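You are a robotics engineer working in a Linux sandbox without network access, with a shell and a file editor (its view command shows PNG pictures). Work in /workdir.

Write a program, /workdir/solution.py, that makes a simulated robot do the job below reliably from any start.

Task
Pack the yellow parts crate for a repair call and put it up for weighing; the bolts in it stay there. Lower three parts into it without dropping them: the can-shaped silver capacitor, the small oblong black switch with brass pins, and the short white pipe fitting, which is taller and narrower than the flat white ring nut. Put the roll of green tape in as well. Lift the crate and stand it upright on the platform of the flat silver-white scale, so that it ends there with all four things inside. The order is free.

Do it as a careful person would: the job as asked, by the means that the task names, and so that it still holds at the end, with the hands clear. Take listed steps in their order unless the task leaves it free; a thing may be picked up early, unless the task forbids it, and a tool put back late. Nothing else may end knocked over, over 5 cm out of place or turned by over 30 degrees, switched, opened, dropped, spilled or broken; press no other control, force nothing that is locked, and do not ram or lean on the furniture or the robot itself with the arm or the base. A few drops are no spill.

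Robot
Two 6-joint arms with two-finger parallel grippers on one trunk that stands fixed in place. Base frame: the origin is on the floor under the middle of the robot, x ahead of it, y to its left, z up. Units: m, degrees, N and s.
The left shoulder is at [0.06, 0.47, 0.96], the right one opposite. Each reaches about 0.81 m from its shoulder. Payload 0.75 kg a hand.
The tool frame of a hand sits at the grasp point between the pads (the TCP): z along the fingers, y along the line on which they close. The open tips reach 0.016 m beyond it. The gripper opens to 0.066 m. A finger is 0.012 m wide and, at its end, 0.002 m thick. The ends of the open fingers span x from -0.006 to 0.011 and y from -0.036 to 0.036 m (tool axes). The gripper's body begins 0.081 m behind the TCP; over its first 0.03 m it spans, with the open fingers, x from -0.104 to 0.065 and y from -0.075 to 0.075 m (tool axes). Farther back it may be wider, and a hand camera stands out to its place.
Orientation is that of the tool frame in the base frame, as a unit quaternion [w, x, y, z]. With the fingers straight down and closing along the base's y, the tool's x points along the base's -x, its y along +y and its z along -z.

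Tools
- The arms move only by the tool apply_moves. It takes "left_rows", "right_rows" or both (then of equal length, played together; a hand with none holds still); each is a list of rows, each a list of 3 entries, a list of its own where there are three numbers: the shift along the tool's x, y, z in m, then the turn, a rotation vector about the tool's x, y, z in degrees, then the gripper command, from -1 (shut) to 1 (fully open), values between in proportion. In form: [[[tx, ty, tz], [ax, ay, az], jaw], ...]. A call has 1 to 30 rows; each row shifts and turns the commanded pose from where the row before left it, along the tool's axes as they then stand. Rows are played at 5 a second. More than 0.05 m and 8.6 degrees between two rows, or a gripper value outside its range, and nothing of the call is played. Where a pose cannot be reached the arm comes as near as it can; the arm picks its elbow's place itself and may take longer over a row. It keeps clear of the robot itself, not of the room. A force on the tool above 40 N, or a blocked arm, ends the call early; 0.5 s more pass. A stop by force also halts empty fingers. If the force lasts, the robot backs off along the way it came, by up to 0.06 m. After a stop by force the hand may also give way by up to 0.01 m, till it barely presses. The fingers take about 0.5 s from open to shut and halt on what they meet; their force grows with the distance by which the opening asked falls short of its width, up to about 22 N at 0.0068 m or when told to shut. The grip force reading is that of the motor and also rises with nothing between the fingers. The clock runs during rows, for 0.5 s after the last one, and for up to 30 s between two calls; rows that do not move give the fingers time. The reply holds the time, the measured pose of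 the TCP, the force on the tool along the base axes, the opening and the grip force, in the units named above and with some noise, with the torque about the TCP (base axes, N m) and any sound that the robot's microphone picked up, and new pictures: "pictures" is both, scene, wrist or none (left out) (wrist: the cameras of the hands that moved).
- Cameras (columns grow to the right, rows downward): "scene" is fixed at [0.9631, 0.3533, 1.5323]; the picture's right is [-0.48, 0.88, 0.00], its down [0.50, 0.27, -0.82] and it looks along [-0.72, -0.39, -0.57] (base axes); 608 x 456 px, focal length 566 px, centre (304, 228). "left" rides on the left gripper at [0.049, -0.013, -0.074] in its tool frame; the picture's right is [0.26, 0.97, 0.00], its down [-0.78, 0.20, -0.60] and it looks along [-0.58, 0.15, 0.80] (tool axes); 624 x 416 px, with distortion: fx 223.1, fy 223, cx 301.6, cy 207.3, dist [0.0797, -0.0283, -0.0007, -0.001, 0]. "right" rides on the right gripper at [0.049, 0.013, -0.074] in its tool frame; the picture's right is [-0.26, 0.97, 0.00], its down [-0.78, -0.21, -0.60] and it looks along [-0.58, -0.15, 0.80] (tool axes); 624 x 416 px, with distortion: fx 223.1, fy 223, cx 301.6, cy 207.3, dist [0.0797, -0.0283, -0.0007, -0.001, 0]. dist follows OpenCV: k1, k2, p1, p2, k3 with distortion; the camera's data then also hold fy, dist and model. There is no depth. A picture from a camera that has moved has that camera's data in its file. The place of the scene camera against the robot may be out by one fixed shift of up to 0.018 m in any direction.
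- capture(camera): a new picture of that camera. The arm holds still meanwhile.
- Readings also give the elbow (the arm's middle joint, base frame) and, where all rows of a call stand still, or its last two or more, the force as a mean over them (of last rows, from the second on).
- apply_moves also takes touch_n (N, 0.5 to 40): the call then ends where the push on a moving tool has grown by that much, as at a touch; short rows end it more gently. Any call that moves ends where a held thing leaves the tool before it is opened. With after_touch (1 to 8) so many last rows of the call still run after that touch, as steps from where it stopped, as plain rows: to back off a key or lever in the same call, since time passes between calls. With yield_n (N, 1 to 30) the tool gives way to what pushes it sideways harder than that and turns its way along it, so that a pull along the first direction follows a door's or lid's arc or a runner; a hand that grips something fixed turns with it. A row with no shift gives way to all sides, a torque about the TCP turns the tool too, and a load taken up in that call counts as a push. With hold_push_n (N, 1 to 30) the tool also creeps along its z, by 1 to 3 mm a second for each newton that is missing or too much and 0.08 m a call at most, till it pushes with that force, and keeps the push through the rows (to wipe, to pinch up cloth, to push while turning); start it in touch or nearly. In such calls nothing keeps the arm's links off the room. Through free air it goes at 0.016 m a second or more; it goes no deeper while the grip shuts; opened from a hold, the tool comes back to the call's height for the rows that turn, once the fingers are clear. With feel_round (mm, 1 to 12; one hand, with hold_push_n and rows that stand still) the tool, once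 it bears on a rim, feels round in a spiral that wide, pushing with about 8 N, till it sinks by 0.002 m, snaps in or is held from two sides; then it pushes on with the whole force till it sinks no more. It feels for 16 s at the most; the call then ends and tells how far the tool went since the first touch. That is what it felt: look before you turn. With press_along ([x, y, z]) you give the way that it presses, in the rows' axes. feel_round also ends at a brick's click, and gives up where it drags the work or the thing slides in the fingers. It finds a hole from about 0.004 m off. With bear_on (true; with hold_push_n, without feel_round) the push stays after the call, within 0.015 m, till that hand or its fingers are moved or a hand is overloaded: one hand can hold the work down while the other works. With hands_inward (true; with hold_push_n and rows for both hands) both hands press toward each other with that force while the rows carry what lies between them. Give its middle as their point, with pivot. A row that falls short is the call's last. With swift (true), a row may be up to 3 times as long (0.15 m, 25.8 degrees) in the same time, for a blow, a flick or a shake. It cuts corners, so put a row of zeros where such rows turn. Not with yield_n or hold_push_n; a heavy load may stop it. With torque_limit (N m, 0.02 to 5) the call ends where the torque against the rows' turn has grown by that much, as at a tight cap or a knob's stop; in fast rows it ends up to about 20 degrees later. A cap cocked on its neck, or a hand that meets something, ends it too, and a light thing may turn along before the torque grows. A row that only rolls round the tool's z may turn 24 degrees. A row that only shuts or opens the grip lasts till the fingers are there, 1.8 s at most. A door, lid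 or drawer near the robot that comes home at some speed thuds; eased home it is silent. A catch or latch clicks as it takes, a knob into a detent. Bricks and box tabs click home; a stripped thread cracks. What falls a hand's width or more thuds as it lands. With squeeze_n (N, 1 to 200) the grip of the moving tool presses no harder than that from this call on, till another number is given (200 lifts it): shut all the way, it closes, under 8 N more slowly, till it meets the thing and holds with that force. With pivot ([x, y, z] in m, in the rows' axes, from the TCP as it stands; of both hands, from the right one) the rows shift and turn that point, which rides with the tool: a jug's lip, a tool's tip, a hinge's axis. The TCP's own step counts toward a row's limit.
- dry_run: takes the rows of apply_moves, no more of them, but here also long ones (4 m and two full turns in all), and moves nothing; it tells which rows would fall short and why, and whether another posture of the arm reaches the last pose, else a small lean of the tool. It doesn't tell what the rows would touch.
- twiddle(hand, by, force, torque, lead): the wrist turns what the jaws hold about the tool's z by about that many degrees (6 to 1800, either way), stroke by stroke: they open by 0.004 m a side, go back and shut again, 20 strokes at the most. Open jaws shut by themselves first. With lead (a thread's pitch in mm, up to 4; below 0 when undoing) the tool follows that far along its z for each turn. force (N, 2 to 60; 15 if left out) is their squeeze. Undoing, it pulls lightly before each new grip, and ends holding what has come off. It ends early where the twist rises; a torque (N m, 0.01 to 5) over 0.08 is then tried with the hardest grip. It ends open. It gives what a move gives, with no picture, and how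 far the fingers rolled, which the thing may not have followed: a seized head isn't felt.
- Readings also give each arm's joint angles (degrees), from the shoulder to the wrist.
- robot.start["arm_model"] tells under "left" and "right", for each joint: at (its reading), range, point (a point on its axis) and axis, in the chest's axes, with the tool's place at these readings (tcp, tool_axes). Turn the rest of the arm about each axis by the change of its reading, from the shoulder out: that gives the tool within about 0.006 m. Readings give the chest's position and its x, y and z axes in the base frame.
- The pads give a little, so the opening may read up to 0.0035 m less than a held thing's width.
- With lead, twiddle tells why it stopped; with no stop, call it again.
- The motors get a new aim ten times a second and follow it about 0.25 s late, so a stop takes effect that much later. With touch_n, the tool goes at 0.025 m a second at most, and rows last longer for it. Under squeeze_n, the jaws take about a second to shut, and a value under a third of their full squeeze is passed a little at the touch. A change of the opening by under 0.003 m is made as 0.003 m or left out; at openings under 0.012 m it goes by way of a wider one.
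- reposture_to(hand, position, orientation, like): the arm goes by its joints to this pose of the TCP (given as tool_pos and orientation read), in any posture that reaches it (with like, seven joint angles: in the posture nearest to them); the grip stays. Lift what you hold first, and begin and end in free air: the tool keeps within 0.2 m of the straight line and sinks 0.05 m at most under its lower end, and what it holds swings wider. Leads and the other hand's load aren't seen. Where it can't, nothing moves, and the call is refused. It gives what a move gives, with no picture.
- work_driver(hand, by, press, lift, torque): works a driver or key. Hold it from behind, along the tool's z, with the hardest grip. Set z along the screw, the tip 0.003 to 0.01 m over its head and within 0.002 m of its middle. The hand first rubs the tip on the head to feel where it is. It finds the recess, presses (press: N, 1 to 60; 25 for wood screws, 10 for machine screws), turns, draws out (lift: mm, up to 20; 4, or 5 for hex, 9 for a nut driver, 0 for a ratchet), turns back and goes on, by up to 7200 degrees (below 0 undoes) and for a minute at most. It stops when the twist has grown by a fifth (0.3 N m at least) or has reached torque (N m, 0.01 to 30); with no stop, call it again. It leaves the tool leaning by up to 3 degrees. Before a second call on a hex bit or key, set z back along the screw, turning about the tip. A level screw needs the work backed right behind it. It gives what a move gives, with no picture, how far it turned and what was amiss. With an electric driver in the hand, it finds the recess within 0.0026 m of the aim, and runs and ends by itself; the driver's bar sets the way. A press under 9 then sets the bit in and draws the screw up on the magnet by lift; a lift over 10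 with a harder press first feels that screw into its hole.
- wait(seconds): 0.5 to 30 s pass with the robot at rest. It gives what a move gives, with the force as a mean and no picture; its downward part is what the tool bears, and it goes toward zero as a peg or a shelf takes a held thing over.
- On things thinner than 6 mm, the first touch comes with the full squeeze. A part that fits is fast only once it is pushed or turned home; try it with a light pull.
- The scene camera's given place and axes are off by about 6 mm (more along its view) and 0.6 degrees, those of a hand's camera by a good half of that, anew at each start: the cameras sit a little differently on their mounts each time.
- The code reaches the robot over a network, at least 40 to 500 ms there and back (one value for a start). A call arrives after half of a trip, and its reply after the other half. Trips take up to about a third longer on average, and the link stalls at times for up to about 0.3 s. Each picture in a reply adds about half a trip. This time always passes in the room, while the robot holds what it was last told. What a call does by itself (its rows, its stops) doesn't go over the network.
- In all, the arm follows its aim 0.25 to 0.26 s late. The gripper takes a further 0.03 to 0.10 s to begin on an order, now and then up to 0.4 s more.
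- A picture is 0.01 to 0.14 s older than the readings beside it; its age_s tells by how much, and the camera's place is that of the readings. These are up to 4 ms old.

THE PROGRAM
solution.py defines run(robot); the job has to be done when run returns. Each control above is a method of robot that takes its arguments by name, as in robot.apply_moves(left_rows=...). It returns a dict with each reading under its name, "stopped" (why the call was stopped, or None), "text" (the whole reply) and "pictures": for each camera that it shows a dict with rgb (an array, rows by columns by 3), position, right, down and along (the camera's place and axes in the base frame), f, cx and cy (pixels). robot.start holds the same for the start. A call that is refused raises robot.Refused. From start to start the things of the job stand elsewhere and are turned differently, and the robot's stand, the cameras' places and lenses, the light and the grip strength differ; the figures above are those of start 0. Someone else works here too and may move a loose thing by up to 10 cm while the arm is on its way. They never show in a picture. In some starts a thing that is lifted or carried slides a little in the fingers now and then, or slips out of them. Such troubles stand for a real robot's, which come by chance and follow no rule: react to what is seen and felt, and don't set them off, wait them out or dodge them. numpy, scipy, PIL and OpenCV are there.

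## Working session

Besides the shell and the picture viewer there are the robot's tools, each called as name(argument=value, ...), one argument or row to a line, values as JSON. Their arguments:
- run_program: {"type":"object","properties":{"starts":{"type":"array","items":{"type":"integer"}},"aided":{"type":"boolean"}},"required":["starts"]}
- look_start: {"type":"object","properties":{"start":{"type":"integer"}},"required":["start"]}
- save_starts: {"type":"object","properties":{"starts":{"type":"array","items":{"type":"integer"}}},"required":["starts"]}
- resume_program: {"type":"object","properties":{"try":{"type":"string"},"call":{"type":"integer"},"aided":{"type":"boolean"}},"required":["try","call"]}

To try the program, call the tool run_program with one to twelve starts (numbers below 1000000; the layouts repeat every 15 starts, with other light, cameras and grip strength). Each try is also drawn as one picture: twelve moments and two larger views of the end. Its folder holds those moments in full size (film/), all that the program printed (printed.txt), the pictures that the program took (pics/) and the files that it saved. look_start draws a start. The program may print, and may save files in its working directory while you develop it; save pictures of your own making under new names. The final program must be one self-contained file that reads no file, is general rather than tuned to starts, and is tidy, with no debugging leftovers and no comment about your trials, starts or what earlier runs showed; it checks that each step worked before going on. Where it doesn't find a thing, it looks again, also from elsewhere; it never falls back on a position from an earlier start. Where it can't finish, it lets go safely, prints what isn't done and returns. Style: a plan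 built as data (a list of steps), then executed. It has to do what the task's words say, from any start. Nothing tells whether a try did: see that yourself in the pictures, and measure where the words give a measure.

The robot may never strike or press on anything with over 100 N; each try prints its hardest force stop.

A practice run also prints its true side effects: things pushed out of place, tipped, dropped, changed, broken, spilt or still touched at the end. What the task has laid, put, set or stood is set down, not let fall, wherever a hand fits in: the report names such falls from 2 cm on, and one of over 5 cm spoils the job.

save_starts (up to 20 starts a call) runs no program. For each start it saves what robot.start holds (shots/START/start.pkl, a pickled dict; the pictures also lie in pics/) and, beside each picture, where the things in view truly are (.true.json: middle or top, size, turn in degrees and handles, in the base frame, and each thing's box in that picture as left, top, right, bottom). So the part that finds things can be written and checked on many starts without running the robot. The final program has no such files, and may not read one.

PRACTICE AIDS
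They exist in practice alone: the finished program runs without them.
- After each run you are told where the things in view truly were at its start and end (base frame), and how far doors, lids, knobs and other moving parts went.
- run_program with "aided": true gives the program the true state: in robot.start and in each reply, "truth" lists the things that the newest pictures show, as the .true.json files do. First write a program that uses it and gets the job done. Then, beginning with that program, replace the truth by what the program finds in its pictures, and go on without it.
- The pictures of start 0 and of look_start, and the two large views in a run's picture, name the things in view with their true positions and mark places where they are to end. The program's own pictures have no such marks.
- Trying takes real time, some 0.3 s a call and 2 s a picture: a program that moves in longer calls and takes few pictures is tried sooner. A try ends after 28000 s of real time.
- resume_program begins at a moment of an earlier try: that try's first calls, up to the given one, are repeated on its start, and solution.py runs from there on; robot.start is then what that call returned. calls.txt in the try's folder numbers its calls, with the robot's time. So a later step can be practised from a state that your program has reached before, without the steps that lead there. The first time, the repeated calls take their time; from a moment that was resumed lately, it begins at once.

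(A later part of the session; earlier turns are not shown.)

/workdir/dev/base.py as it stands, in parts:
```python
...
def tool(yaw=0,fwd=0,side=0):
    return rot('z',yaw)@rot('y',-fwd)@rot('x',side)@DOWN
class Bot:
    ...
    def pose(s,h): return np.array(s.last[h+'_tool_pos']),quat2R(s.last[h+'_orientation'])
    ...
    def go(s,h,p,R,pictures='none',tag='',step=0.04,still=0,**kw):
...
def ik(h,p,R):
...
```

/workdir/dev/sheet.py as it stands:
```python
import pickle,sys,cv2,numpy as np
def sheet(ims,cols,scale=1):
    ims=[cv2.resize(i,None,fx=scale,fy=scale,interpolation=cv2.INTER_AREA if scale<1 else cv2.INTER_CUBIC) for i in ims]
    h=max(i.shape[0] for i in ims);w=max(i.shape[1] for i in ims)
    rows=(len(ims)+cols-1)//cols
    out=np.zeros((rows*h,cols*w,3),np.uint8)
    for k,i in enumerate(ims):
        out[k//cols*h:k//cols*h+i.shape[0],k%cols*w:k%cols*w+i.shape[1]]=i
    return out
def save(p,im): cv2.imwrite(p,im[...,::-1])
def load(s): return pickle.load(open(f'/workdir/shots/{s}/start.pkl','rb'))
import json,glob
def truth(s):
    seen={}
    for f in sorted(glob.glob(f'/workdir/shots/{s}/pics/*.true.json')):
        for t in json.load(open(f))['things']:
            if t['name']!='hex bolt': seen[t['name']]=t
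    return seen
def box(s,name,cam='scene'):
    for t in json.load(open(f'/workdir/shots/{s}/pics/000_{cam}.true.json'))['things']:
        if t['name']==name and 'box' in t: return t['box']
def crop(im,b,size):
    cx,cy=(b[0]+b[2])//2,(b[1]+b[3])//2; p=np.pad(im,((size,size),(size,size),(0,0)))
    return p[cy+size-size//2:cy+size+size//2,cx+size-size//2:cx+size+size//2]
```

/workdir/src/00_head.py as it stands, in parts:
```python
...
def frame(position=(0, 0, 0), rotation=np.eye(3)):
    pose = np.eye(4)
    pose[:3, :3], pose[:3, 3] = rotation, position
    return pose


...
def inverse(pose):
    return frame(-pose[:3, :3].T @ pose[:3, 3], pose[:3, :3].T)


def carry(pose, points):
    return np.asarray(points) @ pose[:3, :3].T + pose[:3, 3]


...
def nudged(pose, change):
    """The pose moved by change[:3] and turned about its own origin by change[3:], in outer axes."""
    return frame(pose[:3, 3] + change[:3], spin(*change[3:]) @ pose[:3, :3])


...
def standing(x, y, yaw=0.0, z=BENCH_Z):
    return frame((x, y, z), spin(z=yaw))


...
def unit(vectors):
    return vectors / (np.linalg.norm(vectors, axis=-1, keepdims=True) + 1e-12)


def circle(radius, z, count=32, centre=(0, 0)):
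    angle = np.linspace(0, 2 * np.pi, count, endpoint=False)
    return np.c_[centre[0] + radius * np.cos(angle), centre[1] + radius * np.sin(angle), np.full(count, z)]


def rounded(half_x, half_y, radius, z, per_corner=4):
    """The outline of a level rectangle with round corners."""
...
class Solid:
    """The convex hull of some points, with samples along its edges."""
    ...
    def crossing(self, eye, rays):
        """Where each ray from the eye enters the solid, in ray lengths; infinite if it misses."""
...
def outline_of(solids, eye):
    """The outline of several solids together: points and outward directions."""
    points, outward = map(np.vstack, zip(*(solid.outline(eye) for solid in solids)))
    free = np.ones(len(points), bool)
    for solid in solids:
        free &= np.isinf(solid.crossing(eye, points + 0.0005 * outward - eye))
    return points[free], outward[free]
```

```bash
cd /workdir; cat > src/10_view.py <<'E'


# ---------------------------------------------------------------------------------------------
# Pictures
# ---------------------------------------------------------------------------------------------

class View:
    """One picture without its lens distortion, and the pose of its camera."""

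    def __init__(self, picture):
        self.f, self.centre = picture["f"], np.array([picture["cx"], picture["cy"]]) - 0.5
        self.pose = frame(picture["position"], Rotation.from_matrix(
            np.c_[picture["right"], picture["down"], picture["along"]]).as_matrix())
        self.rgb = picture["rgb"].astype(np.float32)
        self.clear = np.ones(self.rgb.shape[:2], np.float32)
        if "dist" in picture:
            wanted = np.array([[self.f, 0, self.centre[0]], [0, self.f, self.centre[1]], [0, 0, 1]])
            lens = wanted.copy()
            lens[1, 1] = picture["fy"]
            maps = cv2.initUndistortRectifyMap(lens, np.array(picture["dist"]), None, wanted,
                                               self.clear.shape[::-1], cv2.CV_32FC1)
            self.rgb = cv2.remap(self.rgb, *maps, cv2.INTER_CUBIC, borderMode=cv2.BORDER_REPLICATE)
            self.clear = cv2.remap(self.clear, *maps, cv2.INTER_NEAREST)

    def pixels(self, points, pose=np.eye(4)):
        """Where points, given in the frame of the pose, lie in the picture."""
        seen = carry(inverse(self.pose) @ pose, points)
        return self.centre + self.f * seen[..., :2] / np.maximum(seen[..., 2:], 1e-4)

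    def rays(self, pixels):
        flat = (np.asarray(pixels, float) - self.centre) / self.f
        return np.concatenate([flat, np.ones_like(flat[..., :1])], -1) @ self.pose[:3, :3].T

    def on_level(self, pixels, z):
        """The points at height z that these pixels show."""
        rays = self.rays(pixels)
        return self.pose[:3, 3] + rays * ((z - self.pose[2, 3]) / np.minimum(rays[..., 2:], -1e-3))


def sample(image, pixels):
    """The image's values at an array of pixels of two dimensions; 0 outside it."""
    pixels = np.clip(pixels, -1e4, 1e4).astype(np.float32)
    return cv2.remap(image, pixels[..., 0], pixels[..., 1], cv2.INTER_LINEAR)
E
cat > dev/env.py <<'E'
import sys; sys.path.insert(0,'/workdir/dev')
from sheet import *
for _f in sorted(glob.glob('/workdir/src/*.py')): exec(compile(open(_f).read(),_f,'exec'))
np.set_printoptions(precision=4,suppress=True,linewidth=200)
def toolpose(st,c): return frame(st[c+'_tool_pos'],Rotation.from_quat(np.roll(st[c+'_orientation'],-1)).as_matrix())
E
cat > dev/t1.py <<'E'
from env import *
outs=[]
for c in ('left','right'):
    ims=[]
    for s in range(60):
        st=load(s); v=View(st['pictures'][c]); ims.append(v.rgb)
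        if s==0: v0=v;T=toolpose(st,c)
    m=np.median(ims,0); m=(255*(m/255).clip(0,1)**0.6).astype(np.uint8)
    m=cv2.resize(m,None,fx=2,fy=2,interpolation=cv2.INTER_CUBIC)
    for sg in (1,-1):
        P=[(x,sg*(0.033+y),z) for x0,x1,y0,y1,z in [(-.006,.006,0,.002,.016),(-.029,.029,.006,.028,-.05)] for x in (x0,x1) for y in (y0,y1)]
        u=v0.pixels(P,T)*2+0.5
        for i,j in [(0,1),(1,3),(3,2),(2,0),(0,4),(1,5),(2,6),(3,7),(4,5),(5,7),(7,6),(6,4)]: cv2.line(m,tuple(u[i].round().astype(int)),tuple(u[j].round().astype(int)),(255,0,0),1)
    outs.append(m[200:])
save('/workdir/dev/a.png',sheet(outs,1))
E
cd dev; python3 t1.py
```

```text
(no output)
```

View /workdir/dev/a.png

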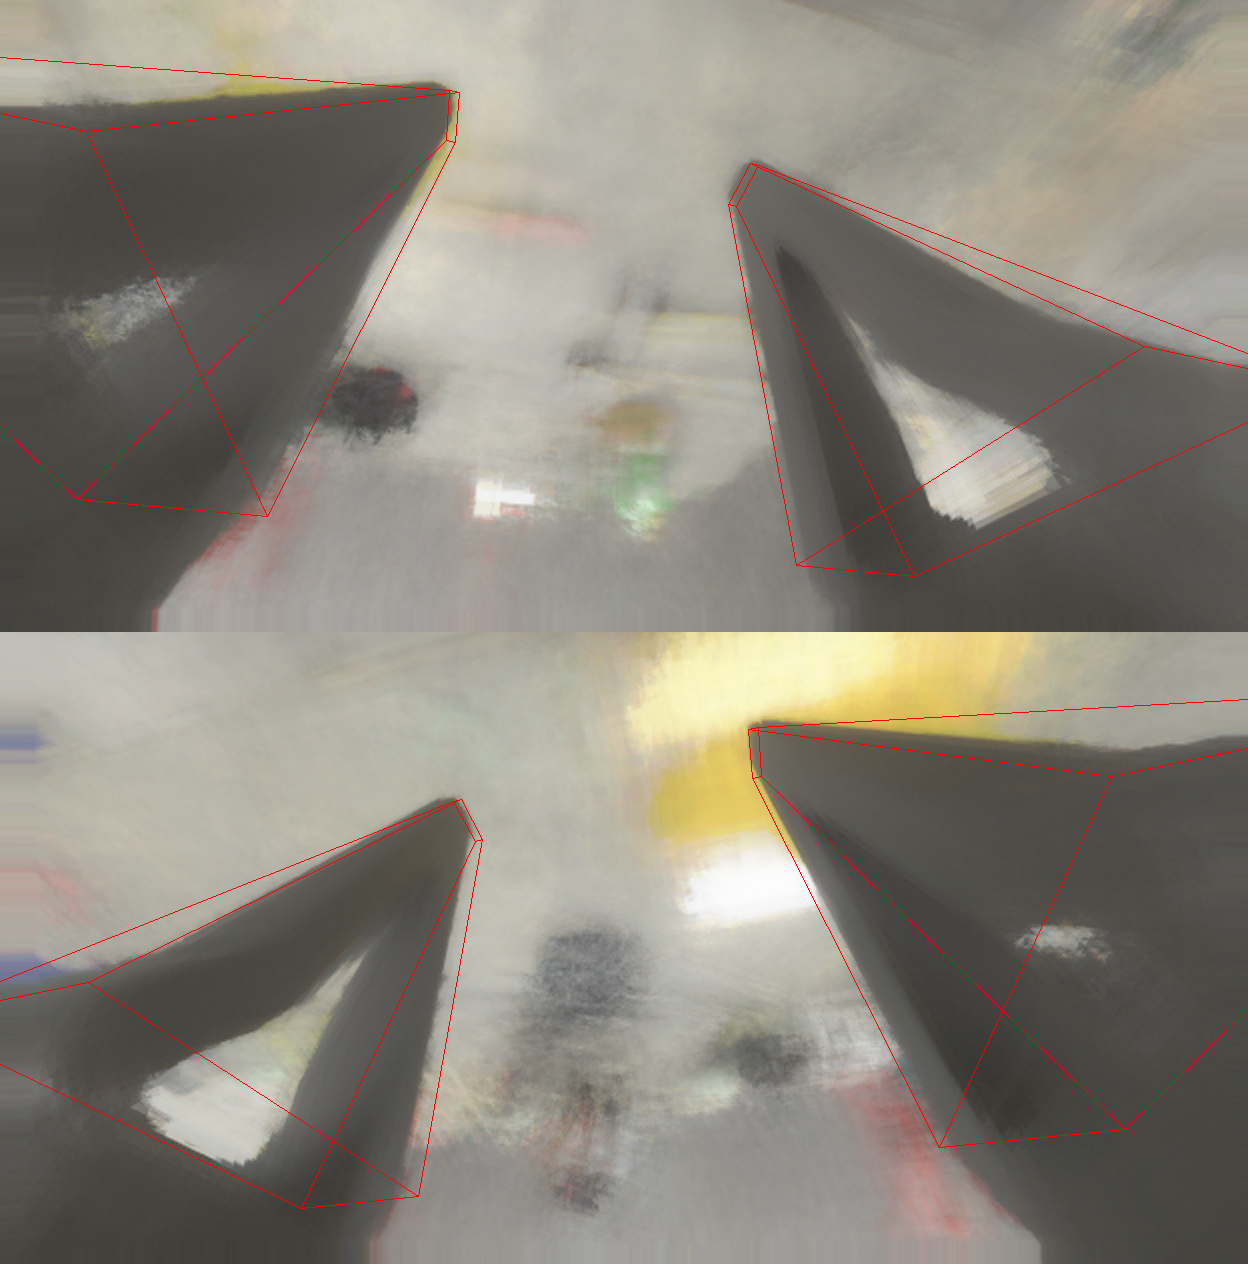

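```bash
cd /workdir; cat > dev/proto.py <<'E'
from env import *
from scipy.optimize import least_squares
def finger_solids(gap):
    out=[]
    for sg in (1,-1):
        P=[(x,sg*(gap/2+y),z) for hx,ys,z in [(.006,(0.001,.003),.016),(.029,(.007,.028),-.05),(.022,(.008,.028),-.081)] for x in (-hx,hx) for y in ys]
        out.append(Solid(P))
    return out
def hide(v,solids,pose,margin=5):
    h,w=v.clear.shape; g=np.stack(np.meshgrid(np.arange(1.5,w,4),np.arange(1.5,h,4)),-1)
    rays=v.rays(g).reshape(-1,3)@pose[:3,:3]; eye=carry(inverse(pose),v.pose[:3,3])
    hit=np.any([np.isfinite(s.crossing(eye,rays)) for s in solids],0).reshape(g.shape[:2])
    hit=cv2.dilate(cv2.resize(hit.astype(np.uint8),(w,h),interpolation=cv2.INTER_NEAREST),np.ones((2*margin+1,)*2,np.uint8))
    v.clear[hit>0]=0
def crate_solids(hx=.075,hy=.1175,bx=.071,by=.1135,r=.006,low=.066,ear=.008,t=.003,H=.125,fy=0,fb=0):
    top=rounded(hx,hy,r,H); bot=rounded(bx,by,r,0)
    top[top[:,1]<0,1]+=fy; bot[bot[:,1]<0,1]+=fb
    mid=bot+(top-bot)*low/H
    S=[Solid(bot,mid)]
    for sg in (1,-1):
        S.append(Solid(top[top[:,0]*sg>0],bot[bot[:,0]*sg>0],[(sg*(hx-ear),-hy+fy,H),(sg*(bx-ear),-by+fb,0)]))
    S.append(Solid(top[top[:,1]>0],bot[bot[:,1]>0]))
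    return S
def feat(v,name):
    r,g,b=v.rgb.transpose(2,0,1)
    if name=='yellow': return np.minimum(r,g*1.15)-b
def measure(v,img,pts,out,pose,reach,minstep):
    eye=carry(inverse(pose),v.pose[:3,3])
    u=v.pixels(pts,pose); t=unit(v.pixels(pts+1e-4*unit(np.cross(out,pts-eye)),pose)-u); n=np.c_[t[:,1],-t[:,0]]
    n*=np.sign(np.sum(n*(v.pixels(pts+1e-4*out,pose)-u),1))[:,None]
    offs=np.arange(-reach-2,reach+3.)
    line=u[:,None]+n[:,None]*offs[None,:,None]
    val=sum(sample(img,line+k*t[:,None]) for k in (-1,0,1))/3; cl=sample(v.clear,line)>0.99
    drop=(val[:,:-2]-val[:,2:])*(cl[:,:-2]&cl[:,2:])
    k=np.argmax(drop[:,1:-1]*(1-0.4*(offs[2:-2]/reach)**2),1)+1; i=np.arange(len(k))
    a,b,c=drop[i,k-1],drop[i,k],drop[i,k+1]
    off=offs[1:-1][k]+np.clip(0.5*(a-c)/np.minimum(a-2*b+c,-1e-3),-1,1)
    vis=cl[:,reach+1:reach+4].all(1)
    return u+n*off[:,None],n,vis&(b>minstep),vis
def fit(v,solids,pose,pivot,sig_cam,sig_thing=(0,0,0,0,0,0),reaches=(30,20,12,6,3,3)):
    img=feat(v,'yellow'); sig=np.r_[sig_cam,sig_thing].astype(float); x=np.zeros(12)
    def rel(x):
        c=x*sig; H=frame(pivot); return H@inverse(nudged(H,c[:6]))@nudged(pose,c[6:])
    for reach in reaches:
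        P=rel(x); pts,out=outline_of(solids,carry(inverse(P),v.pose[:3,3]))
        tgt,n,ok,vis=measure(v,img,pts,out,P,reach,18)
        res=lambda x:np.sum((v.pixels(pts[ok],rel(x))-tgt[ok])*n[ok],1)
        for it in range(4):
            r=res(x); J=np.array([(res(x+1e-3*e)-r)/1e-3 for e in np.eye(12)]).T
            w=1/(1+(r/max(0.7,reach/4))**2)*min(1,60/max(len(r),1))/max(0.7,reach/6)**2
            x=x-np.linalg.solve(J.T@(J*w[:,None])+np.eye(12),J.T@(w*r)+x)
    r=res(x)
    return x*sig,rel(x),(np.abs(r)<1.2).sum()/max(vis.sum(),1),r,(pts,tgt,n,ok,vis)
def draw(v,P,m,sc=1):
    pts,tgt,n,ok,vis=m; im=(v.rgb*(0.6+0.4*v.clear[...,None])).clip(0,255).astype(np.uint8)
    im=cv2.resize(im,None,fx=sc,fy=sc)
    for u,o in zip(v.pixels(pts,P)[vis],ok[vis]): cv2.circle(im,tuple(((u+.5)*sc-.5).round().astype(int)),1 if sc>1 else 0,(0,0,255) if o else (255,0,0),-1)
    return im
def cpose(t): return standing(*t['centre'][:2],t['yaw'])
E
cat > dev/t2.py <<'E'
from proto import *
L=pickle.load(open('../runs/003_start0/log.pkl','rb'))
S=crate_solids(); ims=[]
for tag,r in [('',load(0))]+L:
    for c,p in r['pictures'].items():
        if c=='scene': continue
        v=View(p); T=toolpose(r,c); hide(v,finger_solids(r[c+'_finger_gap']),T)
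        x,P,sc,res,m=fit(v,S,standing(.37,0),T[:3,3],[.01]*3+[4]*3)
        print(c,T[:3,3],(x[:3]*1000).round(1),x[3:6].round(1),round(sc,2),len(res),np.median(np.abs(res)).round(2) if len(res) else '')
        if len(res)>100: ims.append(draw(v,P,m)[:300])
save('a.png',sheet(ims[:9],3))
E
cd dev; python3 t2.py
```

```text
right [ 0.2544 -0.1397  1.1723] [ 0.6  9.3 -1.5] [-0.6 -0.3  1. ] 0.97 458 0.21
left [0.2673 0.1142 1.1721] [-1.4  6.9  5.9] [1.1 2.1 1.5] 0.96 462 0.25
left [0.3577 0.1995 1.0801] [-1.7  3.7 -1.8] [0.2 2.9 1.7] 1.0 134 0.04
left [0.3606 0.0985 1.0606] [1.4 8.5 4.8] [1.2 4.2 0.5] 0.73 367 0.23
left [0.3611 0.05   1.0503] [1.  8.2 0. ] [0.5 2.2 1.6] 0.93 124 0.21
left [0.4004 0.2317 0.9987] [13.6 13.3 -5.1] [ -1.5  -2.3 -11. ] 0.55 66 0.52
left [0.4195 0.2914 0.9613] [-2.4 -7.3 -0.6] [1.2 3.2 1.9] 0.9 53 0.15
left [0.4492 0.1469 1.0506] [ 3.7 -1.3 -8.9] [0.2 4.3 0.9] 0.98 131 0.12
left [0.2967 0.3023 1.1034] [-2.6 -0.1 -1. ] [0.4 2.5 1.5] 0.88 157 0.07
right [ 0.3608 -0.2993  1.0486] [ 1.1  0.1 -4.7] [ 0.3 -0.1  1.3] 1.0 79 0.13
right [ 0.4118 -0.3195  0.9675] [-2.8  4.7  0.4] [-1.5 -0.5  0.5] 1.0 27 0.17
right [ 0.4102 -0.2003  1.05  ] [ 1.5  3.7 13.1] [-3.1  5.3 -0.6] 0.85 106 0.08
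right [ 0.3606 -0.0991  1.059 ] [ 1.   6.2 -0.3] [-0.  -0.9  1. ] 0.97 214 0.14
right [ 0.359  -0.0489  1.0504] [0.1 4.6 0.2] [-0.7 -1.   1.2] 0.88 119 0.23
right [ 0.4505 -0.15    1.0489] [0.5 1.2 8.8] [-3.2  2.  -0.6] 1.0 73 0.13
right [ 0.2981 -0.3027  1.1017] [ 0.   0.5 -0.3] [ 0.  -1.   1.2] 0.85 115 0.09
```

View /workdir/dev/a.png

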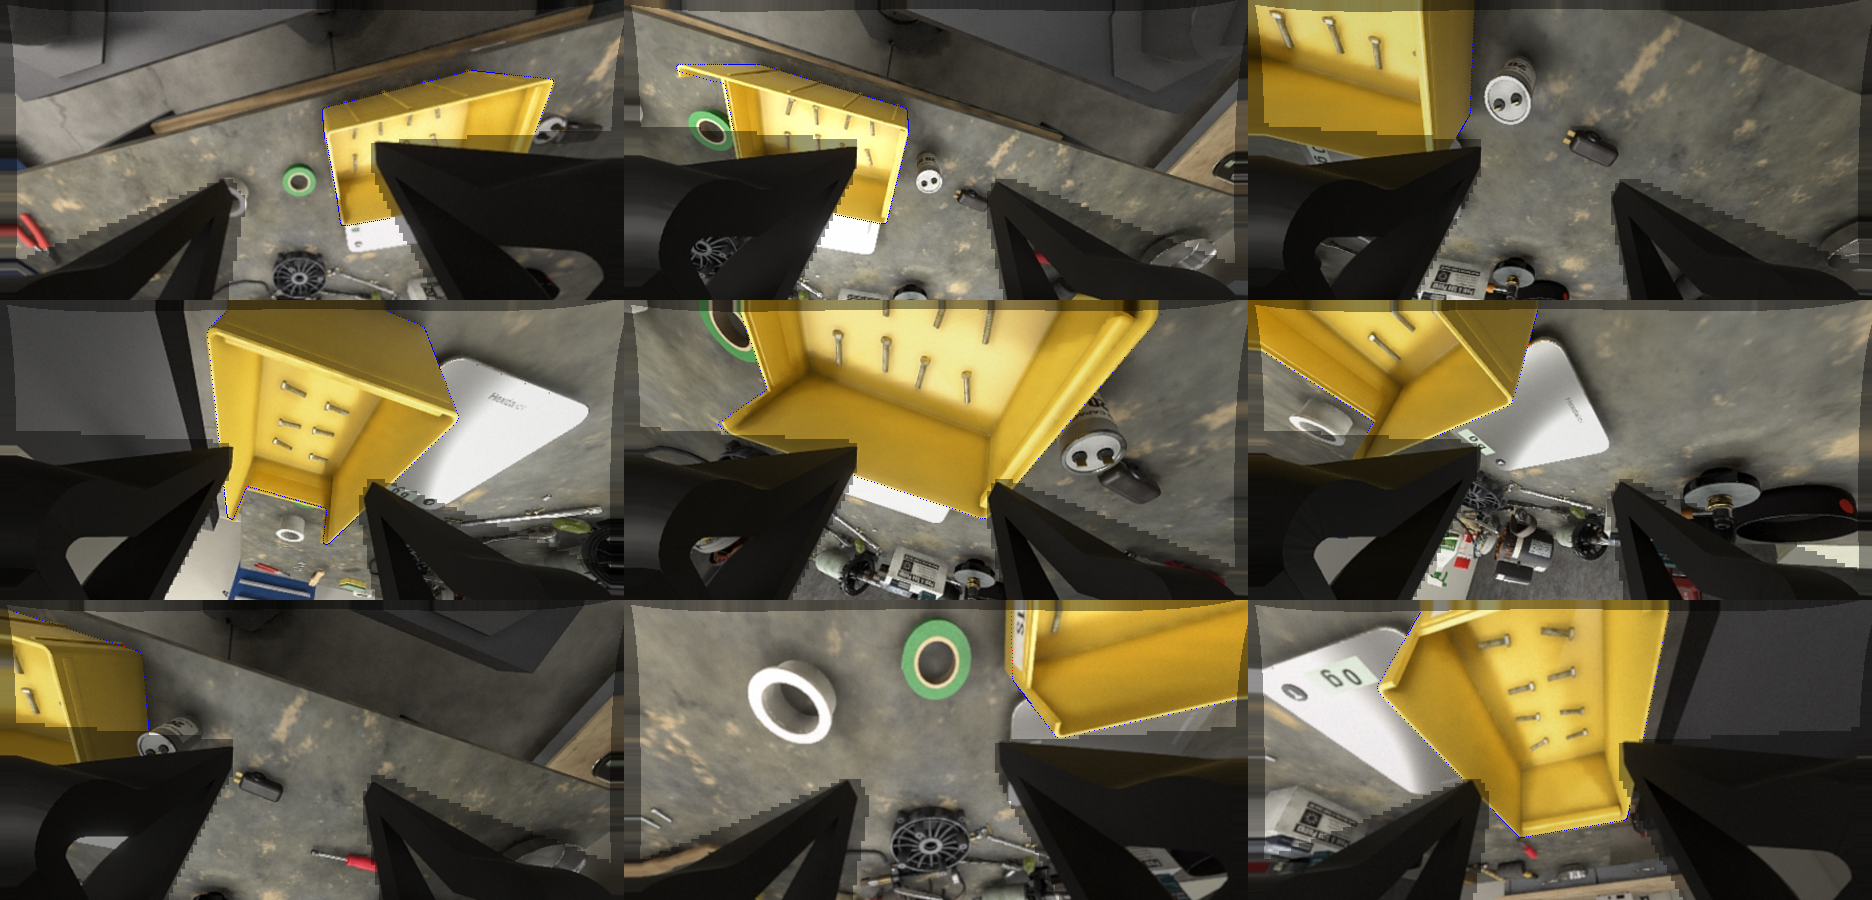

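```bash
cd /workdir; cat > dev/e3.py <<'E'
def run(robot):
    b=Bot(robot)
    T={t['name']:t for t in robot.start['truth']}
    c=np.array(T['parts bin']['centre']); c[2]=0.86
    b.go('left',[0.28,0.4,1.12],tool(),tag='away')
    for h,sg in (('right',-1),('left',1)):
        for d,R in [((-0.11,0.06,0.28),tool(0,0)),((-0.06,0.05,0.22),tool(0,10,-sg*10)),((-0.05,0.05,0.19),tool(0,0,-sg*15)),((0.0,0.06,0.17),tool(0,15,-sg*15)),((-0.02,0.14,0.2),tool(-sg*45,10)),((0,0.16,0.2),tool(-sg*90,10)),((0,0.06,0.16),tool(-sg*90,30)),((-0.075,0.09,0.17),tool(-sg*90,30)),((-0.075,0.12,0.22),tool(-sg*90,20))]:
            p=c+np.array(d)*[1,sg,1]
            if ik(h,p,R)[0]>0.6: continue
            b.go(h,p,R,tag='x'); b.go(h,p,R,tag='crate',pictures='wrist')
        for n in (('union tailpiece','insulating tape') if h=='right' else ('run capacitor','pressure switch')):
            t=T[n]; top=np.array(t['centre']); top[2]=t['foot_top_z'][1]
            b.go(h,[top[0],top[1],1.07],tool(0,10),tag='x')
            for dz in (0.1,0.045):
                R=tool(0,10); p=top-R[:,2]*dz
                if dz<0.1 and abs(top[1]-c[1])<0.21: continue
                b.go(h,p,R,tag='x'); b.go(h,p,R,tag=n,pictures='wrist')
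            b.go(h,[top[0],top[1],1.07],tool(0,10),tag='x')
        b.go(h,[0.28,sg*0.4,1.12],tool(),tag='away')
    b.save()
E
cat dev/base.py dev/e3.py > solution.py
```

```text
(no output)
```

run_program(
  starts=[7,9],
  aided=true,
)

```text
start 7: the program ran to its end; ended at 78 s after 59 calls; force stops 0; side effects: none; picture: runs/006_start7/film.png
truly, at the start (base frame, m): run capacitor middle [0.405, 0.273, 0.909], turned -108.0 degrees; parts bin middle [0.365, -0.061, 0.922], turned 0.0 degrees; pressure switch middle [0.516, 0.262, 0.873], turned 179.0 degrees; union tailpiece middle [0.514, -0.258, 0.881], turned 101.0 degrees; insulating tape middle [0.331, -0.365, 0.869], turned -13.0 degrees; kitchen scale pan top [0.55, -0.032, 0.878], turned 0.0 degrees; hex bolt middle [0.338, -0.126, 0.869], turned -18.0 degrees; hex bolt middle [0.341, -0.087, 0.869], turned 2.0 degrees; hex bolt middle [0.335, 0.002, 0.869], turned 12.0 degrees; hex bolt middle [0.336, -0.038, 0.869], turned -10.0 degrees; hex bolt middle [0.396, -0.133, 0.869], turned -4.0 degrees; hex bolt middle [0.387, -0.084, 0.869], turned 2.0 degrees; hex bolt middle [0.39, 0.004, 0.869], turned 24.0 degrees; hex bolt middle [0.392, -0.045, 0.869], turned -5.0 degrees; kitchen scale middle [0.55, -0.05, 0.869], turned 0.0 degrees
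truly, at the end (base frame, m): run capacitor middle [0.405, 0.273, 0.909], turned -108.0 degrees; parts bin middle [0.365, -0.061, 0.922], turned 0.0 degrees; pressure switch middle [0.516, 0.262, 0.873], turned 179.0 degrees; union tailpiece middle [0.514, -0.258, 0.881], turned 101.0 degrees; insulating tape middle [0.331, -0.365, 0.869], turned -13.0 degrees; kitchen scale pan top [0.55, -0.032, 0.878], turned 0.0 degrees; long nut driver middle [0.548, 0.437, 0.871], turned -90.0 degrees; hex bolt middle [0.338, -0.126, 0.869], turned -18.0 degrees; hex bolt middle [0.341, -0.087, 0.869], turned 2.0 degrees; hex bolt middle [0.387, -0.084, 0.869], turned 2.0 degrees
truly, parts that move: kitchen scale tare button slides from 0 (shut) to 2 (open) mm: -0 at the start, -0 to -0 on the way, -0 at the end; shaft seal box lid turns from 0 (shut) to 150 (open) degrees: -0 at the start, -0 to -0 on the way, -0 at the end; repair kit box lid turns from 0 (shut) to 150 (open) degrees: -0 at the start, -0 to -0 on the way, -0 at the end
] F [12.5, -15.7, 5.3] gap 0.066 
x left t 52.5 pos [0.3594 0.103  1.066 ] err [-5.6  4.   6. ] rot [-0.3 -0.2  0. ] F [-11.6, 12.6, -11.1] gap 0.066 
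crate left t 53.4 pos [0.3641 0.1006 1.0646] err [-0.9  1.6  4.6] rot [-0.5 -0.2 -0.1] F [-15.0, 16.0, -11.2] gap 0.066 
x left t 54.8 pos [ 0.3671 -0.0021  1.026 ] err [ 2.1 -1.1  6. ] rot [ 0.2 -0.4  0.1] F [1.2, -2.6, 5.6] gap 0.066 
crate left t 55.7 pos [ 0.3639 -0.0036  1.0149] err [-1.1 -2.6 -5.1] rot [ 0.   0.4 -0.3] F [6.4, -8.0, 5.6] gap 0.066 
x left t 57.1 pos [0.294  0.0284 1.0175] err [  4.   -0.6 -12.5] rot [ 1.2  0.7 -0.4] F [10.6, -14.9, 4.0] gap 0.066 
crate left t 58.1 pos [0.2908 0.0292 1.0293] err [ 0.8  0.2 -0.7] rot [-0.1 -0.2  0.4] F [12.3, -15.4, 5.3] gap 0.066 
x left t 59.5 pos [0.2865 0.0599 1.0772] err [-3.5  0.9 -2.8] rot [ 0.2  0.1 -0.1] F [-1.7, 2.9, -9.4] gap 0.066 
crate left t 60.4 pos [0.2879 0.0597 1.0848] err [-2.1  0.7  4.8] rot [-0.2 -0.2 -0.1] F [-6.1, 7.1, -9.2] gap 0.066 
x left t 63.8 pos [0.4022 0.2722 1.0742] err [-2.8 -0.8  4.2] rot [-1.8 -0.2 -0.2] F [-12.8, 8.4, -8.9] gap 0.066 
x left t 64.7 pos [0.3928 0.2739 1.0533] err [ 5.2  0.9 -4.2] rot [0.6 0.7 0.5] F [14.5, -8.7, 6.6] gap 0.066 
run capacitor left t 65.5 pos [0.3884 0.2739 1.0573] err [ 0.8  0.9 -0.2] rot [0.4 0.1 0.2] F [14.7, -8.5, 6.7] gap 0.066 
x left t 66.7 pos [0.3918 0.2728 1.0153] err [-5.4 -0.2 12. ] rot [-1.  -1.7 -0.4] F [2.7, -1.6, 6.4] gap 0.066 
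run capacitor left t 67.6 pos [0.3941 0.2747 0.9974] err [-3.1  1.7 -5.9] rot [0.2 0.5 0. ] F [-12.9, 8.0, -6.2] gap 0.066 
x left t 68.8 pos [0.4072 0.2719 1.0665] err [ 2.2 -1.1 -3.5] rot [0.1 0.4 0.1] F [-12.6, 8.0, -8.4] gap 0.066 
x left t 70.0 pos [0.5152 0.2628 1.0714] err [-0.8  0.8  1.4] rot [-0.   0.4  0.2] F [-20.8, 10.1, -11.0] gap 0.066 
x left t 71.3 pos [0.5045 0.2618 0.9738] err [ 5.9 -0.2 -9.7] rot [ 0.6  1.3 -0.2] F [20.1, -8.6, 2.5] gap 0.066 
pressure switch left t 72.2 pos [0.4988 0.2626 0.983 ] err [ 0.2  0.6 -0.5] rot [ 0.1 -0.3 -0.3] F [19.2, -9.5, 4.0] gap 0.066 
x left t 73.3 pos [0.509  0.2601 0.9473] err [ 0.8 -1.9 18. ] rot [-1.  -1.9 -0.1] F [4.0, -2.6, 6.4] gap 0.066 
pressure switch left t 74.3 pos [0.5083 0.2625 0.9308] err [0.1 0.5 1.5] rot [-0.3 -0.2  0.3] F [1.3, -1.3, 5.6] gap 0.066 
x left t 75.8 pos [0.5155 0.2618 1.0627] err [-0.5 -0.2 -7.3] rot [0.4 0.6 0.4] F [-20.9, 9.8, -10.1] gap 0.066 
away left t 78.0 pos [0.2861 0.3994 1.1214] err [ 6.1 -0.6  1.4] rot [ 0.  -0.1 -0.1] F [9.9, -3.1, 8.2] gap 0.066

start 9: the program ran to its end; ended at 86 s after 61 calls; force stops 0; side effects: none; picture: runs/006_start9/film.png
truly, at the start (base frame, m): run capacitor middle [0.457, 0.288, 0.909], turned -81.0 degrees; parts bin middle [0.355, -0.02, 0.922], turned -168.0 degrees; pressure switch middle [0.543, 0.196, 0.873], turned -5.0 degrees; union tailpiece middle [0.468, -0.264, 0.881], turned 164.0 degrees; insulating tape middle [0.359, -0.247, 0.869], turned -141.0 degrees; kitchen scale pan top [0.55, 0.018, 0.878], turned 0.0 degrees; hex bolt middle [0.344, -0.089, 0.869], turned -144.0 degrees; hex bolt middle [0.332, -0.042, 0.869], turned -173.0 degrees; hex bolt middle [0.329, -0.003, 0.869], turned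 -166.0 degrees; hex bolt middle [0.397, -0.075, 0.869], turned -155.0 degrees; hex bolt middle [0.388, -0.037, 0.869], turned -178.0 degrees; hex bolt middle [0.309, 0.044, 0.869], turned -172.0 degrees; hex bolt middle [0.373, 0.01, 0.869], turned -166.0 degrees; hex bolt middle [0.368, 0.05, 0.869], turned 174.0 degrees; long nut driver middle [0.548, 0.487, 0.871], turned -90.0 degrees; kitchen scale middle [0.55, 0.0, 0.869], turned 0.0 degrees
truly, at the end (base frame, m): run capacitor middle [0.457, 0.288, 0.909], turned -81.0 degrees; parts bin middle [0.345, -0.026, 0.922], turned -170.0 degrees; pressure switch middle [0.543, 0.196, 0.873], turned -5.0 degrees; union tailpiece middle [0.468, -0.264, 0.881], turned 164.0 degrees; insulating tape middle [0.359, -0.247, 0.869], turned -141.0 degrees; kitchen scale pan top [0.55, 0.018, 0.878], turned 0.0 degrees; long nut driver middle [0.548, 0.487, 0.871], turned -90.0 degrees; hex bolt middle [0.333, -0.094, 0.869], turned -146.0 degrees; housing screw middle [0.515, -0.64, 0.864], turned -10.0 degrees; hex bolt middle [0.303, 0.04, 0.869], turned -174.0 degrees; hex bolt middle [0.361, 0.044, 0.869], turned 172.0 degrees; hex bolt middle [0.323, -0.046, 0.869], turned -175.0 degrees
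truly, parts that move: kitchen scale tare button slides from 0 (shut) to 2 (open) mm: -0 at the start, -0 to -0 on the way, -0 at the end; front puller jaw turns from -6 (shut) to 28 (open) degrees: -1.2 at the start, -1.2 to -1.2 on the way, -1.2 at the end; upper puller jaw turns from -6 (shut) to 28 (open) degrees: 19.3 at the start, 19.3 to 19.3 on the way, 19.3 at the end; shaft seal box lid turns from 0 (shut) to 150 (open) degrees: -0 at the start, -0 to -0 on the way, -0 at the end; repair kit box lid turns from 0 (shut) to 150 (open) degrees: -0 at the start, -0 to -0 on the way, -0 at the end; bearing box lid turns from 0 (shut) to 150 (open) degrees: -0 at the start, -0 to -0 on the way, -0 at the end
 0.1 0.1] F [3.1, -3.7, -3.0] gap 0.066 
x left t 57.2 pos [0.3517 0.143  1.0713] err [-3.3  3.  11.3] rot [-0.8 -1.2  0. ] F [-10.5, 8.5, -6.7] gap 0.066 
crate left t 58.2 pos [0.3542 0.1403 1.0609] err [-0.8  0.3  0.9] rot [-0.1  0.1 -0.5] F [-11.4, 11.9, -8.1] gap 0.066 
x left t 59.8 pos [0.359  0.0413 1.0234] err [4.  1.3 3.4] rot [ 0.1 -0.3  0.3] F [0.9, 0.8, 6.1] gap 0.066 
crate left t 60.7 pos [0.3547 0.0388 1.0196] err [-0.3 -1.2 -0.4] rot [-0.2  0.2 -0.1] F [1.0, -1.2, 5.0] gap 0.066 
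x left t 62.2 pos [0.2804 0.0676 1.0137] err [  0.4  -2.4 -16.3] rot [ 1.4  1.2 -0.2] F [10.1, -12.3, 2.1] gap 0.066 
crate left t 63.2 pos [0.2786 0.0701 1.0284] err [-1.4  0.1 -1.6] rot [ 0.2 -0.1  0.2] F [9.3, -10.7, -0.6] gap 0.066 
x left t 64.5 pos [0.279  0.1007 1.0775] err [-1.   0.7 -2.5] rot [-0.2  0.1 -0.2] F [1.2, -2.5, -6.7] gap 0.066 
crate left t 65.4 pos [0.2805 0.1013 1.0857] err [0.5 1.3 5.7] rot [-0.1 -0.3 -0. ] F [-2.4, 2.6, -8.0] gap 0.066 
x left t 68.9 pos [0.4548 0.2883 1.0788] err [-2.2  0.3  8.8] rot [-1.3 -0.7 -0.3] F [-14.1, 7.1, -8.1] gap 0.066 
x left t 69.8 pos [0.4452 0.2872 1.0483] err [ 5.6 -0.8 -9.2] rot [0.6 1.4 0.7] F [16.2, -7.1, 4.0] gap 0.066 
run capacitor left t 70.9 pos [0.4383 0.2882 1.0554] err [-1.3  0.2 -2.1] rot [-0.  -0.1  0.2] F [15.4, -7.4, 3.9] gap 0.066 
x left t 72.2 pos [0.446  0.2864 1.0208] err [-3.2 -1.6 17.5] rot [-0.9 -1.8 -0.3] F [-0.5, -1.0, 6.8] gap 0.066 
run capacitor left t 73.3 pos [0.4488 0.2883 1.0014] err [-0.4  0.3 -1.9] rot [ 0.  -0.1 -0.3] F [-2.8, -0.4, 2.8] gap 0.066 
x left t 74.7 pos [0.4571 0.29   1.0646] err [ 0.1  2.  -5.4] rot [0.3 0.4 0.3] F [-13.9, 6.3, -6.2] gap 0.066 
x left t 76.3 pos [0.5414 0.2034 1.0684] err [-1.6  7.4 -1.6] rot [0.3 0.6 0.5] F [-11.6, 7.6, -3.8] gap 0.066 
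x left t 77.9 pos [0.5268 0.1952 0.9639] err [  1.2  -0.8 -19.6] rot [ 0.8  1.9 -0.4] F [23.6, -13.9, 3.4] gap 0.066 
pressure switch left t 78.9 pos [0.5245 0.1957 0.9848] err [-1.1 -0.3  1.3] rot [-0.2 -0.3  0.2] F [22.5, -13.7, 4.1] gap 0.066 
x left t 80.2 pos [0.5363 0.1918 0.9546] err [ 1.1 -4.2 25.3] rot [-1.1 -2.1 -0.2] F [2.0, -1.8, 5.6] gap 0.066 
pressure switch left t 81.1 pos [0.5351 0.1971 0.9288] err [-0.1  1.1 -0.5] rot [-0.1 -0.1 -0.2] F [-0.7, 0.5, 4.3] gap 0.066 
x left t 82.9 pos [0.5398 0.1946 1.0623] err [-3.2 -1.4 -7.7] rot [0.3 0.5 0.4] F [-14.5, 7.9, -5.6] gap 0.066 
away left t 85.6 pos [0.2886 0.4005 1.1179] err [ 8.6  0.5 -2.1] rot [ 0.1  0.1 -0.1] F [10.0, -4.4, 5.2] gap 0.066
```

```bash
cd /workdir/dev; cat > t3.py <<'E'
from proto import *
from scipy.spatial import cKDTree
data=[]
def add(r,c,crate):
    v=View(r['pictures'][c])
    if c=='scene': piv=v.pose[:3,3]; sig=[.012]*3+[.6]*3
    else:
        T=toolpose(r,c); hide(v,finger_solids(r[c+'_finger_gap']),T); piv=T[:3,3]; sig=[.007]*3+[3]*3
    data.append((v,crate,piv,np.array(sig),c))
for run in ('003_start0','006_start7','006_start9'):
    for tag,r in pickle.load(open(f'../runs/{run}/log.pkl','rb')):
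        for c in r['pictures']:
            if c!='scene' and tag in('crate','view'): add(r,c,cpose([t for t in r['truth'] if t['name']=='parts bin'][0]))
for s in range(30):
    st=load(s)
    for c in ('scene','right'): add(st,c,cpose(truth(s)['parts bin']))
names='hx hy bx by r low ear H fy fb'.split()
par=np.array([.075,.1175,.071,.1135,.006,.066,.008,.125,0,0])
for rnd in range(4):
    mk=lambda p:crate_solids(**dict(zip(names,p)))
    S=mk(par); Sd=[mk(par+2e-4*e) for e in np.eye(len(par))]
    A=np.zeros((len(par)+1,)*2); g=np.zeros(len(par)+1); scs=[]
    for v,crate,piv,sig,c in data:
        x,P,sc,res,m=fit(v,S,crate,piv,sig)
        if sc<0.6 or len(res)<120: continue
        scs.append(sc); pts,tgt,n,ok,vis=m; tgt=tgt[ok]; n=n[ok]; pts=pts[ok]; eye=carry(inverse(P),v.pose[:3,3])
        def resid(S,P):
            p,o=outline_of(S,eye); d,i=cKDTree(p).query(pts); t=unit(np.cross(o[i],p[i]-eye)); q=p[i]+t*np.sum((pts-p[i])*t,1)[:,None]
            return np.sum((v.pixels(q,P)-tgt)*n,1)
        r=resid(S,P); Jd=np.array([(resid(s,P)-r)/2e-4 for s in Sd]+[np.ones(len(r))*1000]).T
        H=frame(piv); rel=lambda x:H@inverse(nudged(H,x))@crate
        Jp=np.array([np.sum((v.pixels(pts,rel(x[:6]+1e-3*e*sig))-v.pixels(pts,P))*n,1)/1e-3 for e in np.eye(6)]).T
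        w=1/(1+(r/0.7)**2)*60/len(r)/0.5**2*(np.abs(Jd).max(1)<6000)
        Hp=np.linalg.inv(Jp.T@(Jp*w[:,None])+np.eye(6)); B=Jd.T@(Jp*w[:,None])
        A+=Jd.T@(Jd*w[:,None])-B@Hp@B.T; g+=Jd.T@(w*r)-B@Hp@(Jp.T@(w*r)+x[:6]/sig)
    pr=np.full(len(par)+1,1/0.005**2); pr[7]=1/1e-5**2; pr[-1]=1/0.0005**2
    d=-np.linalg.solve(A+np.diag(pr),g); par+=d[:-1]
    print(dict(zip(names,(par*1000).round(1).tolist())),'bias',d[-1]*1000,len(scs),np.mean(scs))
S=mk(par)
for v,crate,piv,sig,c in data[:48]:
    x,P,sc,res,m=fit(v,S,crate,piv,sig)
    if len(res)>120: print(c,piv.round(2),(x[:3]*1000).round(1),x[3:6].round(1),round(sc,2),len(res))
E
time python3 t3.py
```

```text
{'hx': 76.0, 'hy': 118.2, 'bx': 73.2, 'by': 115.1, 'r': 5.9, 'low': 65.9, 'ear': 9.8, 'H': 125.0, 'fy': -2.2, 'fb': -2.1} bias -0.34851407865138784 97 0.8897309258458314
{'hx': 76.3, 'hy': 118.7, 'bx': 73.9, 'by': 115.9, 'r': 5.9, 'low': 66.9, 'ear': 11.4, 'H': 125.0, 'fy': -1.9, 'fb': -1.8} bias -0.45636697728100584 98 0.9179909146943582
{'hx': 76.3, 'hy': 118.8, 'bx': 74.2, 'by': 116.0, 'r': 5.9, 'low': 67.4, 'ear': 12.4, 'H': 125.0, 'fy': -1.9, 'fb': -1.9} bias -0.4644276854792077 97 0.9282680788731873
{'hx': 76.5, 'hy': 118.8, 'bx': 74.5, 'by': 116.1, 'r': 6.1, 'low': 67.8, 'ear': 13.0, 'H': 125.0, 'fy': -2.0, 'fb': -2.1} bias -0.5565618934992079 97 0.9285307837857312
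left [0.36 0.2  1.08] [-1.1  3.3 -1.3] [1.  2.2 1.9] 1.0 133
left [0.36 0.1  1.06] [-1.2 11.4  6.7] [1.4 3.  0.5] 0.98 377
left [0.36 0.05 1.05] [-4.   6.7  5. ] [0.6 2.1 1.6] 1.0 130
left [0.45 0.15 1.05] [-3.5 10.4  4.2] [0.7 3.4 1. ] 0.98 147
left [0.3 0.3 1.1] [-5.2  0.8 -1.6] [0.7 2.6 1.5] 0.89 157
right [ 0.41 -0.2   1.05] [ 1.4 -1.4  1.4] [-0.6 -0.5  1.1] 1.0 123
right [ 0.36 -0.1   1.06] [-0.2  0.8  2. ] [ 0.  -1.3  1. ] 1.0 219
right [ 0.26 -0.12  1.14] [ 6.6 -6.9  5.5] [-1.2 -0.1  1. ] 0.88 479
right [ 0.31 -0.11  1.08] [ 7.8 -5.6  2.9] [-1.5 -0.1  1.1] 0.83 316
right [ 0.31 -0.11  1.05] [ 5.9 -7.8  4.7] [ 2.  -0.1  0.8] 0.57 425
right [ 0.34 -0.2   1.06] [ 8.5 -2.8  2.2] [-1.3 -0.3  1.2] 0.99 304
right [ 0.37 -0.22  1.06] [4.6 0.7 3.6] [-1.7 -0.4  1.1] 0.96 359
right [ 0.36 -0.12  1.02] [3.5 0.9 0.1] [-1.  -0.5  1.8] 1.0 131
right [ 0.29 -0.15  1.03] [ 1.2  3.  -0.8] [-0.9 -1.4  1.2] 0.89 357
right [ 0.29 -0.18  1.08] [0.9 2.8 1.6] [-1.5 -1.3  0.7] 0.88 494
left [ 0.3  -0.01  1.08] [-1.1  8.2  8.9] [ 1.1  1.1 -1.1] 0.89 396
left [ 0.32 -0.01  1.04] [-3.3  4.3  7.9] [ 1.5  0.3 -1.2] 0.86 459
left [0.35 0.08 1.06] [-1.2  9.6  7.8] [ 1.9  1.  -1.3] 0.89 439
left [0.36 0.1  1.06] [-0.5 11.8 10.2] [ 2.   0.5 -1.5] 0.99 508
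left [ 0.36 -0.    1.01] [0.3 9.  1.8] [ 1.5  0.3 -2. ] 0.96 208
left [0.29 0.03 1.03] [-1.   8.9  1.9] [ 1.5 -0.  -1.4] 0.8 449
left [0.29 0.06 1.08] [-1.2 10.9  5.6] [ 1.7  0.1 -1.4] 0.89 585
right [ 0.24 -0.08  1.14] [1.2 7.4 7.4] [-0.6 -1.8 -1.4] 0.96 478
right [ 0.3  -0.07  1.08] [0.9 7.  6.5] [-0.6 -1.8 -0.3] 0.94 355
right [ 0.3  -0.07  1.05] [0.7 5.5 3.7] [-1.  -1.7 -0.2] 0.92 397
right [ 0.36 -0.08  1.02] [-2.5  5.6  0. ] [-0.6 -4.3  1. ] 0.77 184
right [ 0.34 -0.16  1.06] [-1.4  3.9  3.3] [-2.  -2.2 -0.3] 0.92 473
right [ 0.36 -0.18  1.06] [-1.5 -1.3  0.7] [-2.4 -2.1 -0.3] 0.97 472
right [ 0.36 -0.08  1.02] [-4.8  1.9 -2.9] [-2.3 -1.7  0.5] 0.98 178
right [ 0.28 -0.11  1.03] [-5.6  1.4 -1.6] [-2.2 -1.7  0.5] 0.87 404
right [ 0.28 -0.14  1.08] [-2.3  1.5  1.6] [-2.4 -1.8 -0.1] 0.91 581
left [0.3  0.03 1.08] [-1.9  5.4 11.4] [1.5 1.  0.4] 0.93 375
left [0.3  0.03 1.05] [-2.3  6.7  9.2] [0.8 0.2 0. ] 0.97 211
left [0.33 0.12 1.06] [-5.9 26.7 10.2] [1.2 0.3 0.2] 0.67 215
left [0.35 0.14 1.06] [-1.1 10.4 11.1] [ 0.8  0.7 -0. ] 0.8 301
left [0.35 0.04 1.02] [0.1 8.3 6.9] [ 0.6  0.8 -0.4] 1.0 155
left [0.28 0.07 1.03] [-1.6  8.9  8.5] [ 0.9  0.9 -0.4] 0.87 232
left [0.28 0.1  1.09] [ 0.   9.2 11.5] [ 1.1  1.2 -0.3] 0.92 338
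real	0m26.317s
user	0m27.750s
sys	0m0.541s
```

```bash
cd /workdir/dev; sed -i 's/def crate_solids(.*/def crate_solids(hx=.0758,hy=.118,bx=.0738,by=.1155,r=.006,low=.068,ear=.012,t=.003,H=.125,fy=-.002,fb=-.002):/' proto.py; cat > t4.py <<'E'
from proto import *
ims=[]
L=pickle.load(open('../runs/003_start0/log.pkl','rb'))
V=[(r,c) for t,r in L for c in r['pictures'] if c!='scene']
for k in (10,2,1):
    r,c=V[k]; v=View(r['pictures'][c]); T=toolpose(r,c); hide(v,finger_solids(.066),T)
    x,P,sc,res,m=fit(v,crate_solids(),standing(.37,0),T[:3,3],[.01]*3+[4]*3)
    im=cv2.resize(v.rgb.clip(0,255).astype(np.uint8),None,fx=2.5,fy=2.5,interpolation=cv2.INTER_CUBIC)
    def dots(pts,col):
        for u in v.pixels(pts,P): cv2.circle(im,tuple(((u+.5)*2.5-.5).clip(-1e4,1e4).round().astype(int)),1,col,-1)
    xs=np.linspace(-.07,.07,29)
    dots([(x,.113,.004) for x in xs],(255,0,0)); dots([(x,-.115,.004) for x in xs],(255,0,0))
    for sg in (1,-1):
        dots([(sg*.071,y,.004) for y in np.linspace(-.115,.113,40)],(255,0,0)); dots([(sg*.072,y,.125) for y in np.linspace(-.115,.113,40)],(0,0,255))
    dots([(x,.114,.125) for x in xs],(0,0,255)); dots([(x,.105,.115) for x in xs],(0,150,0))
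    ims.append(im[:640,[250,150,450][len(ims)]:][:,:950 if k!=2 else 1300])
save('a.png',np.vstack([np.hstack([ims[0],ims[2]])[:,:1900],np.pad(ims[1],((0,0),(0,600),(0,0)))]))
ims=[]
for run in ('006_start7','006_start9'):
    for t,r in pickle.load(open(f'../runs/{run}/log.pkl','rb')):
        for c in r['pictures']:
            if t!='crate': ims.append(r['pictures'][c]['rgb'][:230,140:470])
save('b.png',sheet(ims,5,1.15))
E
python3 t4.py
```

```text
(no output)
```

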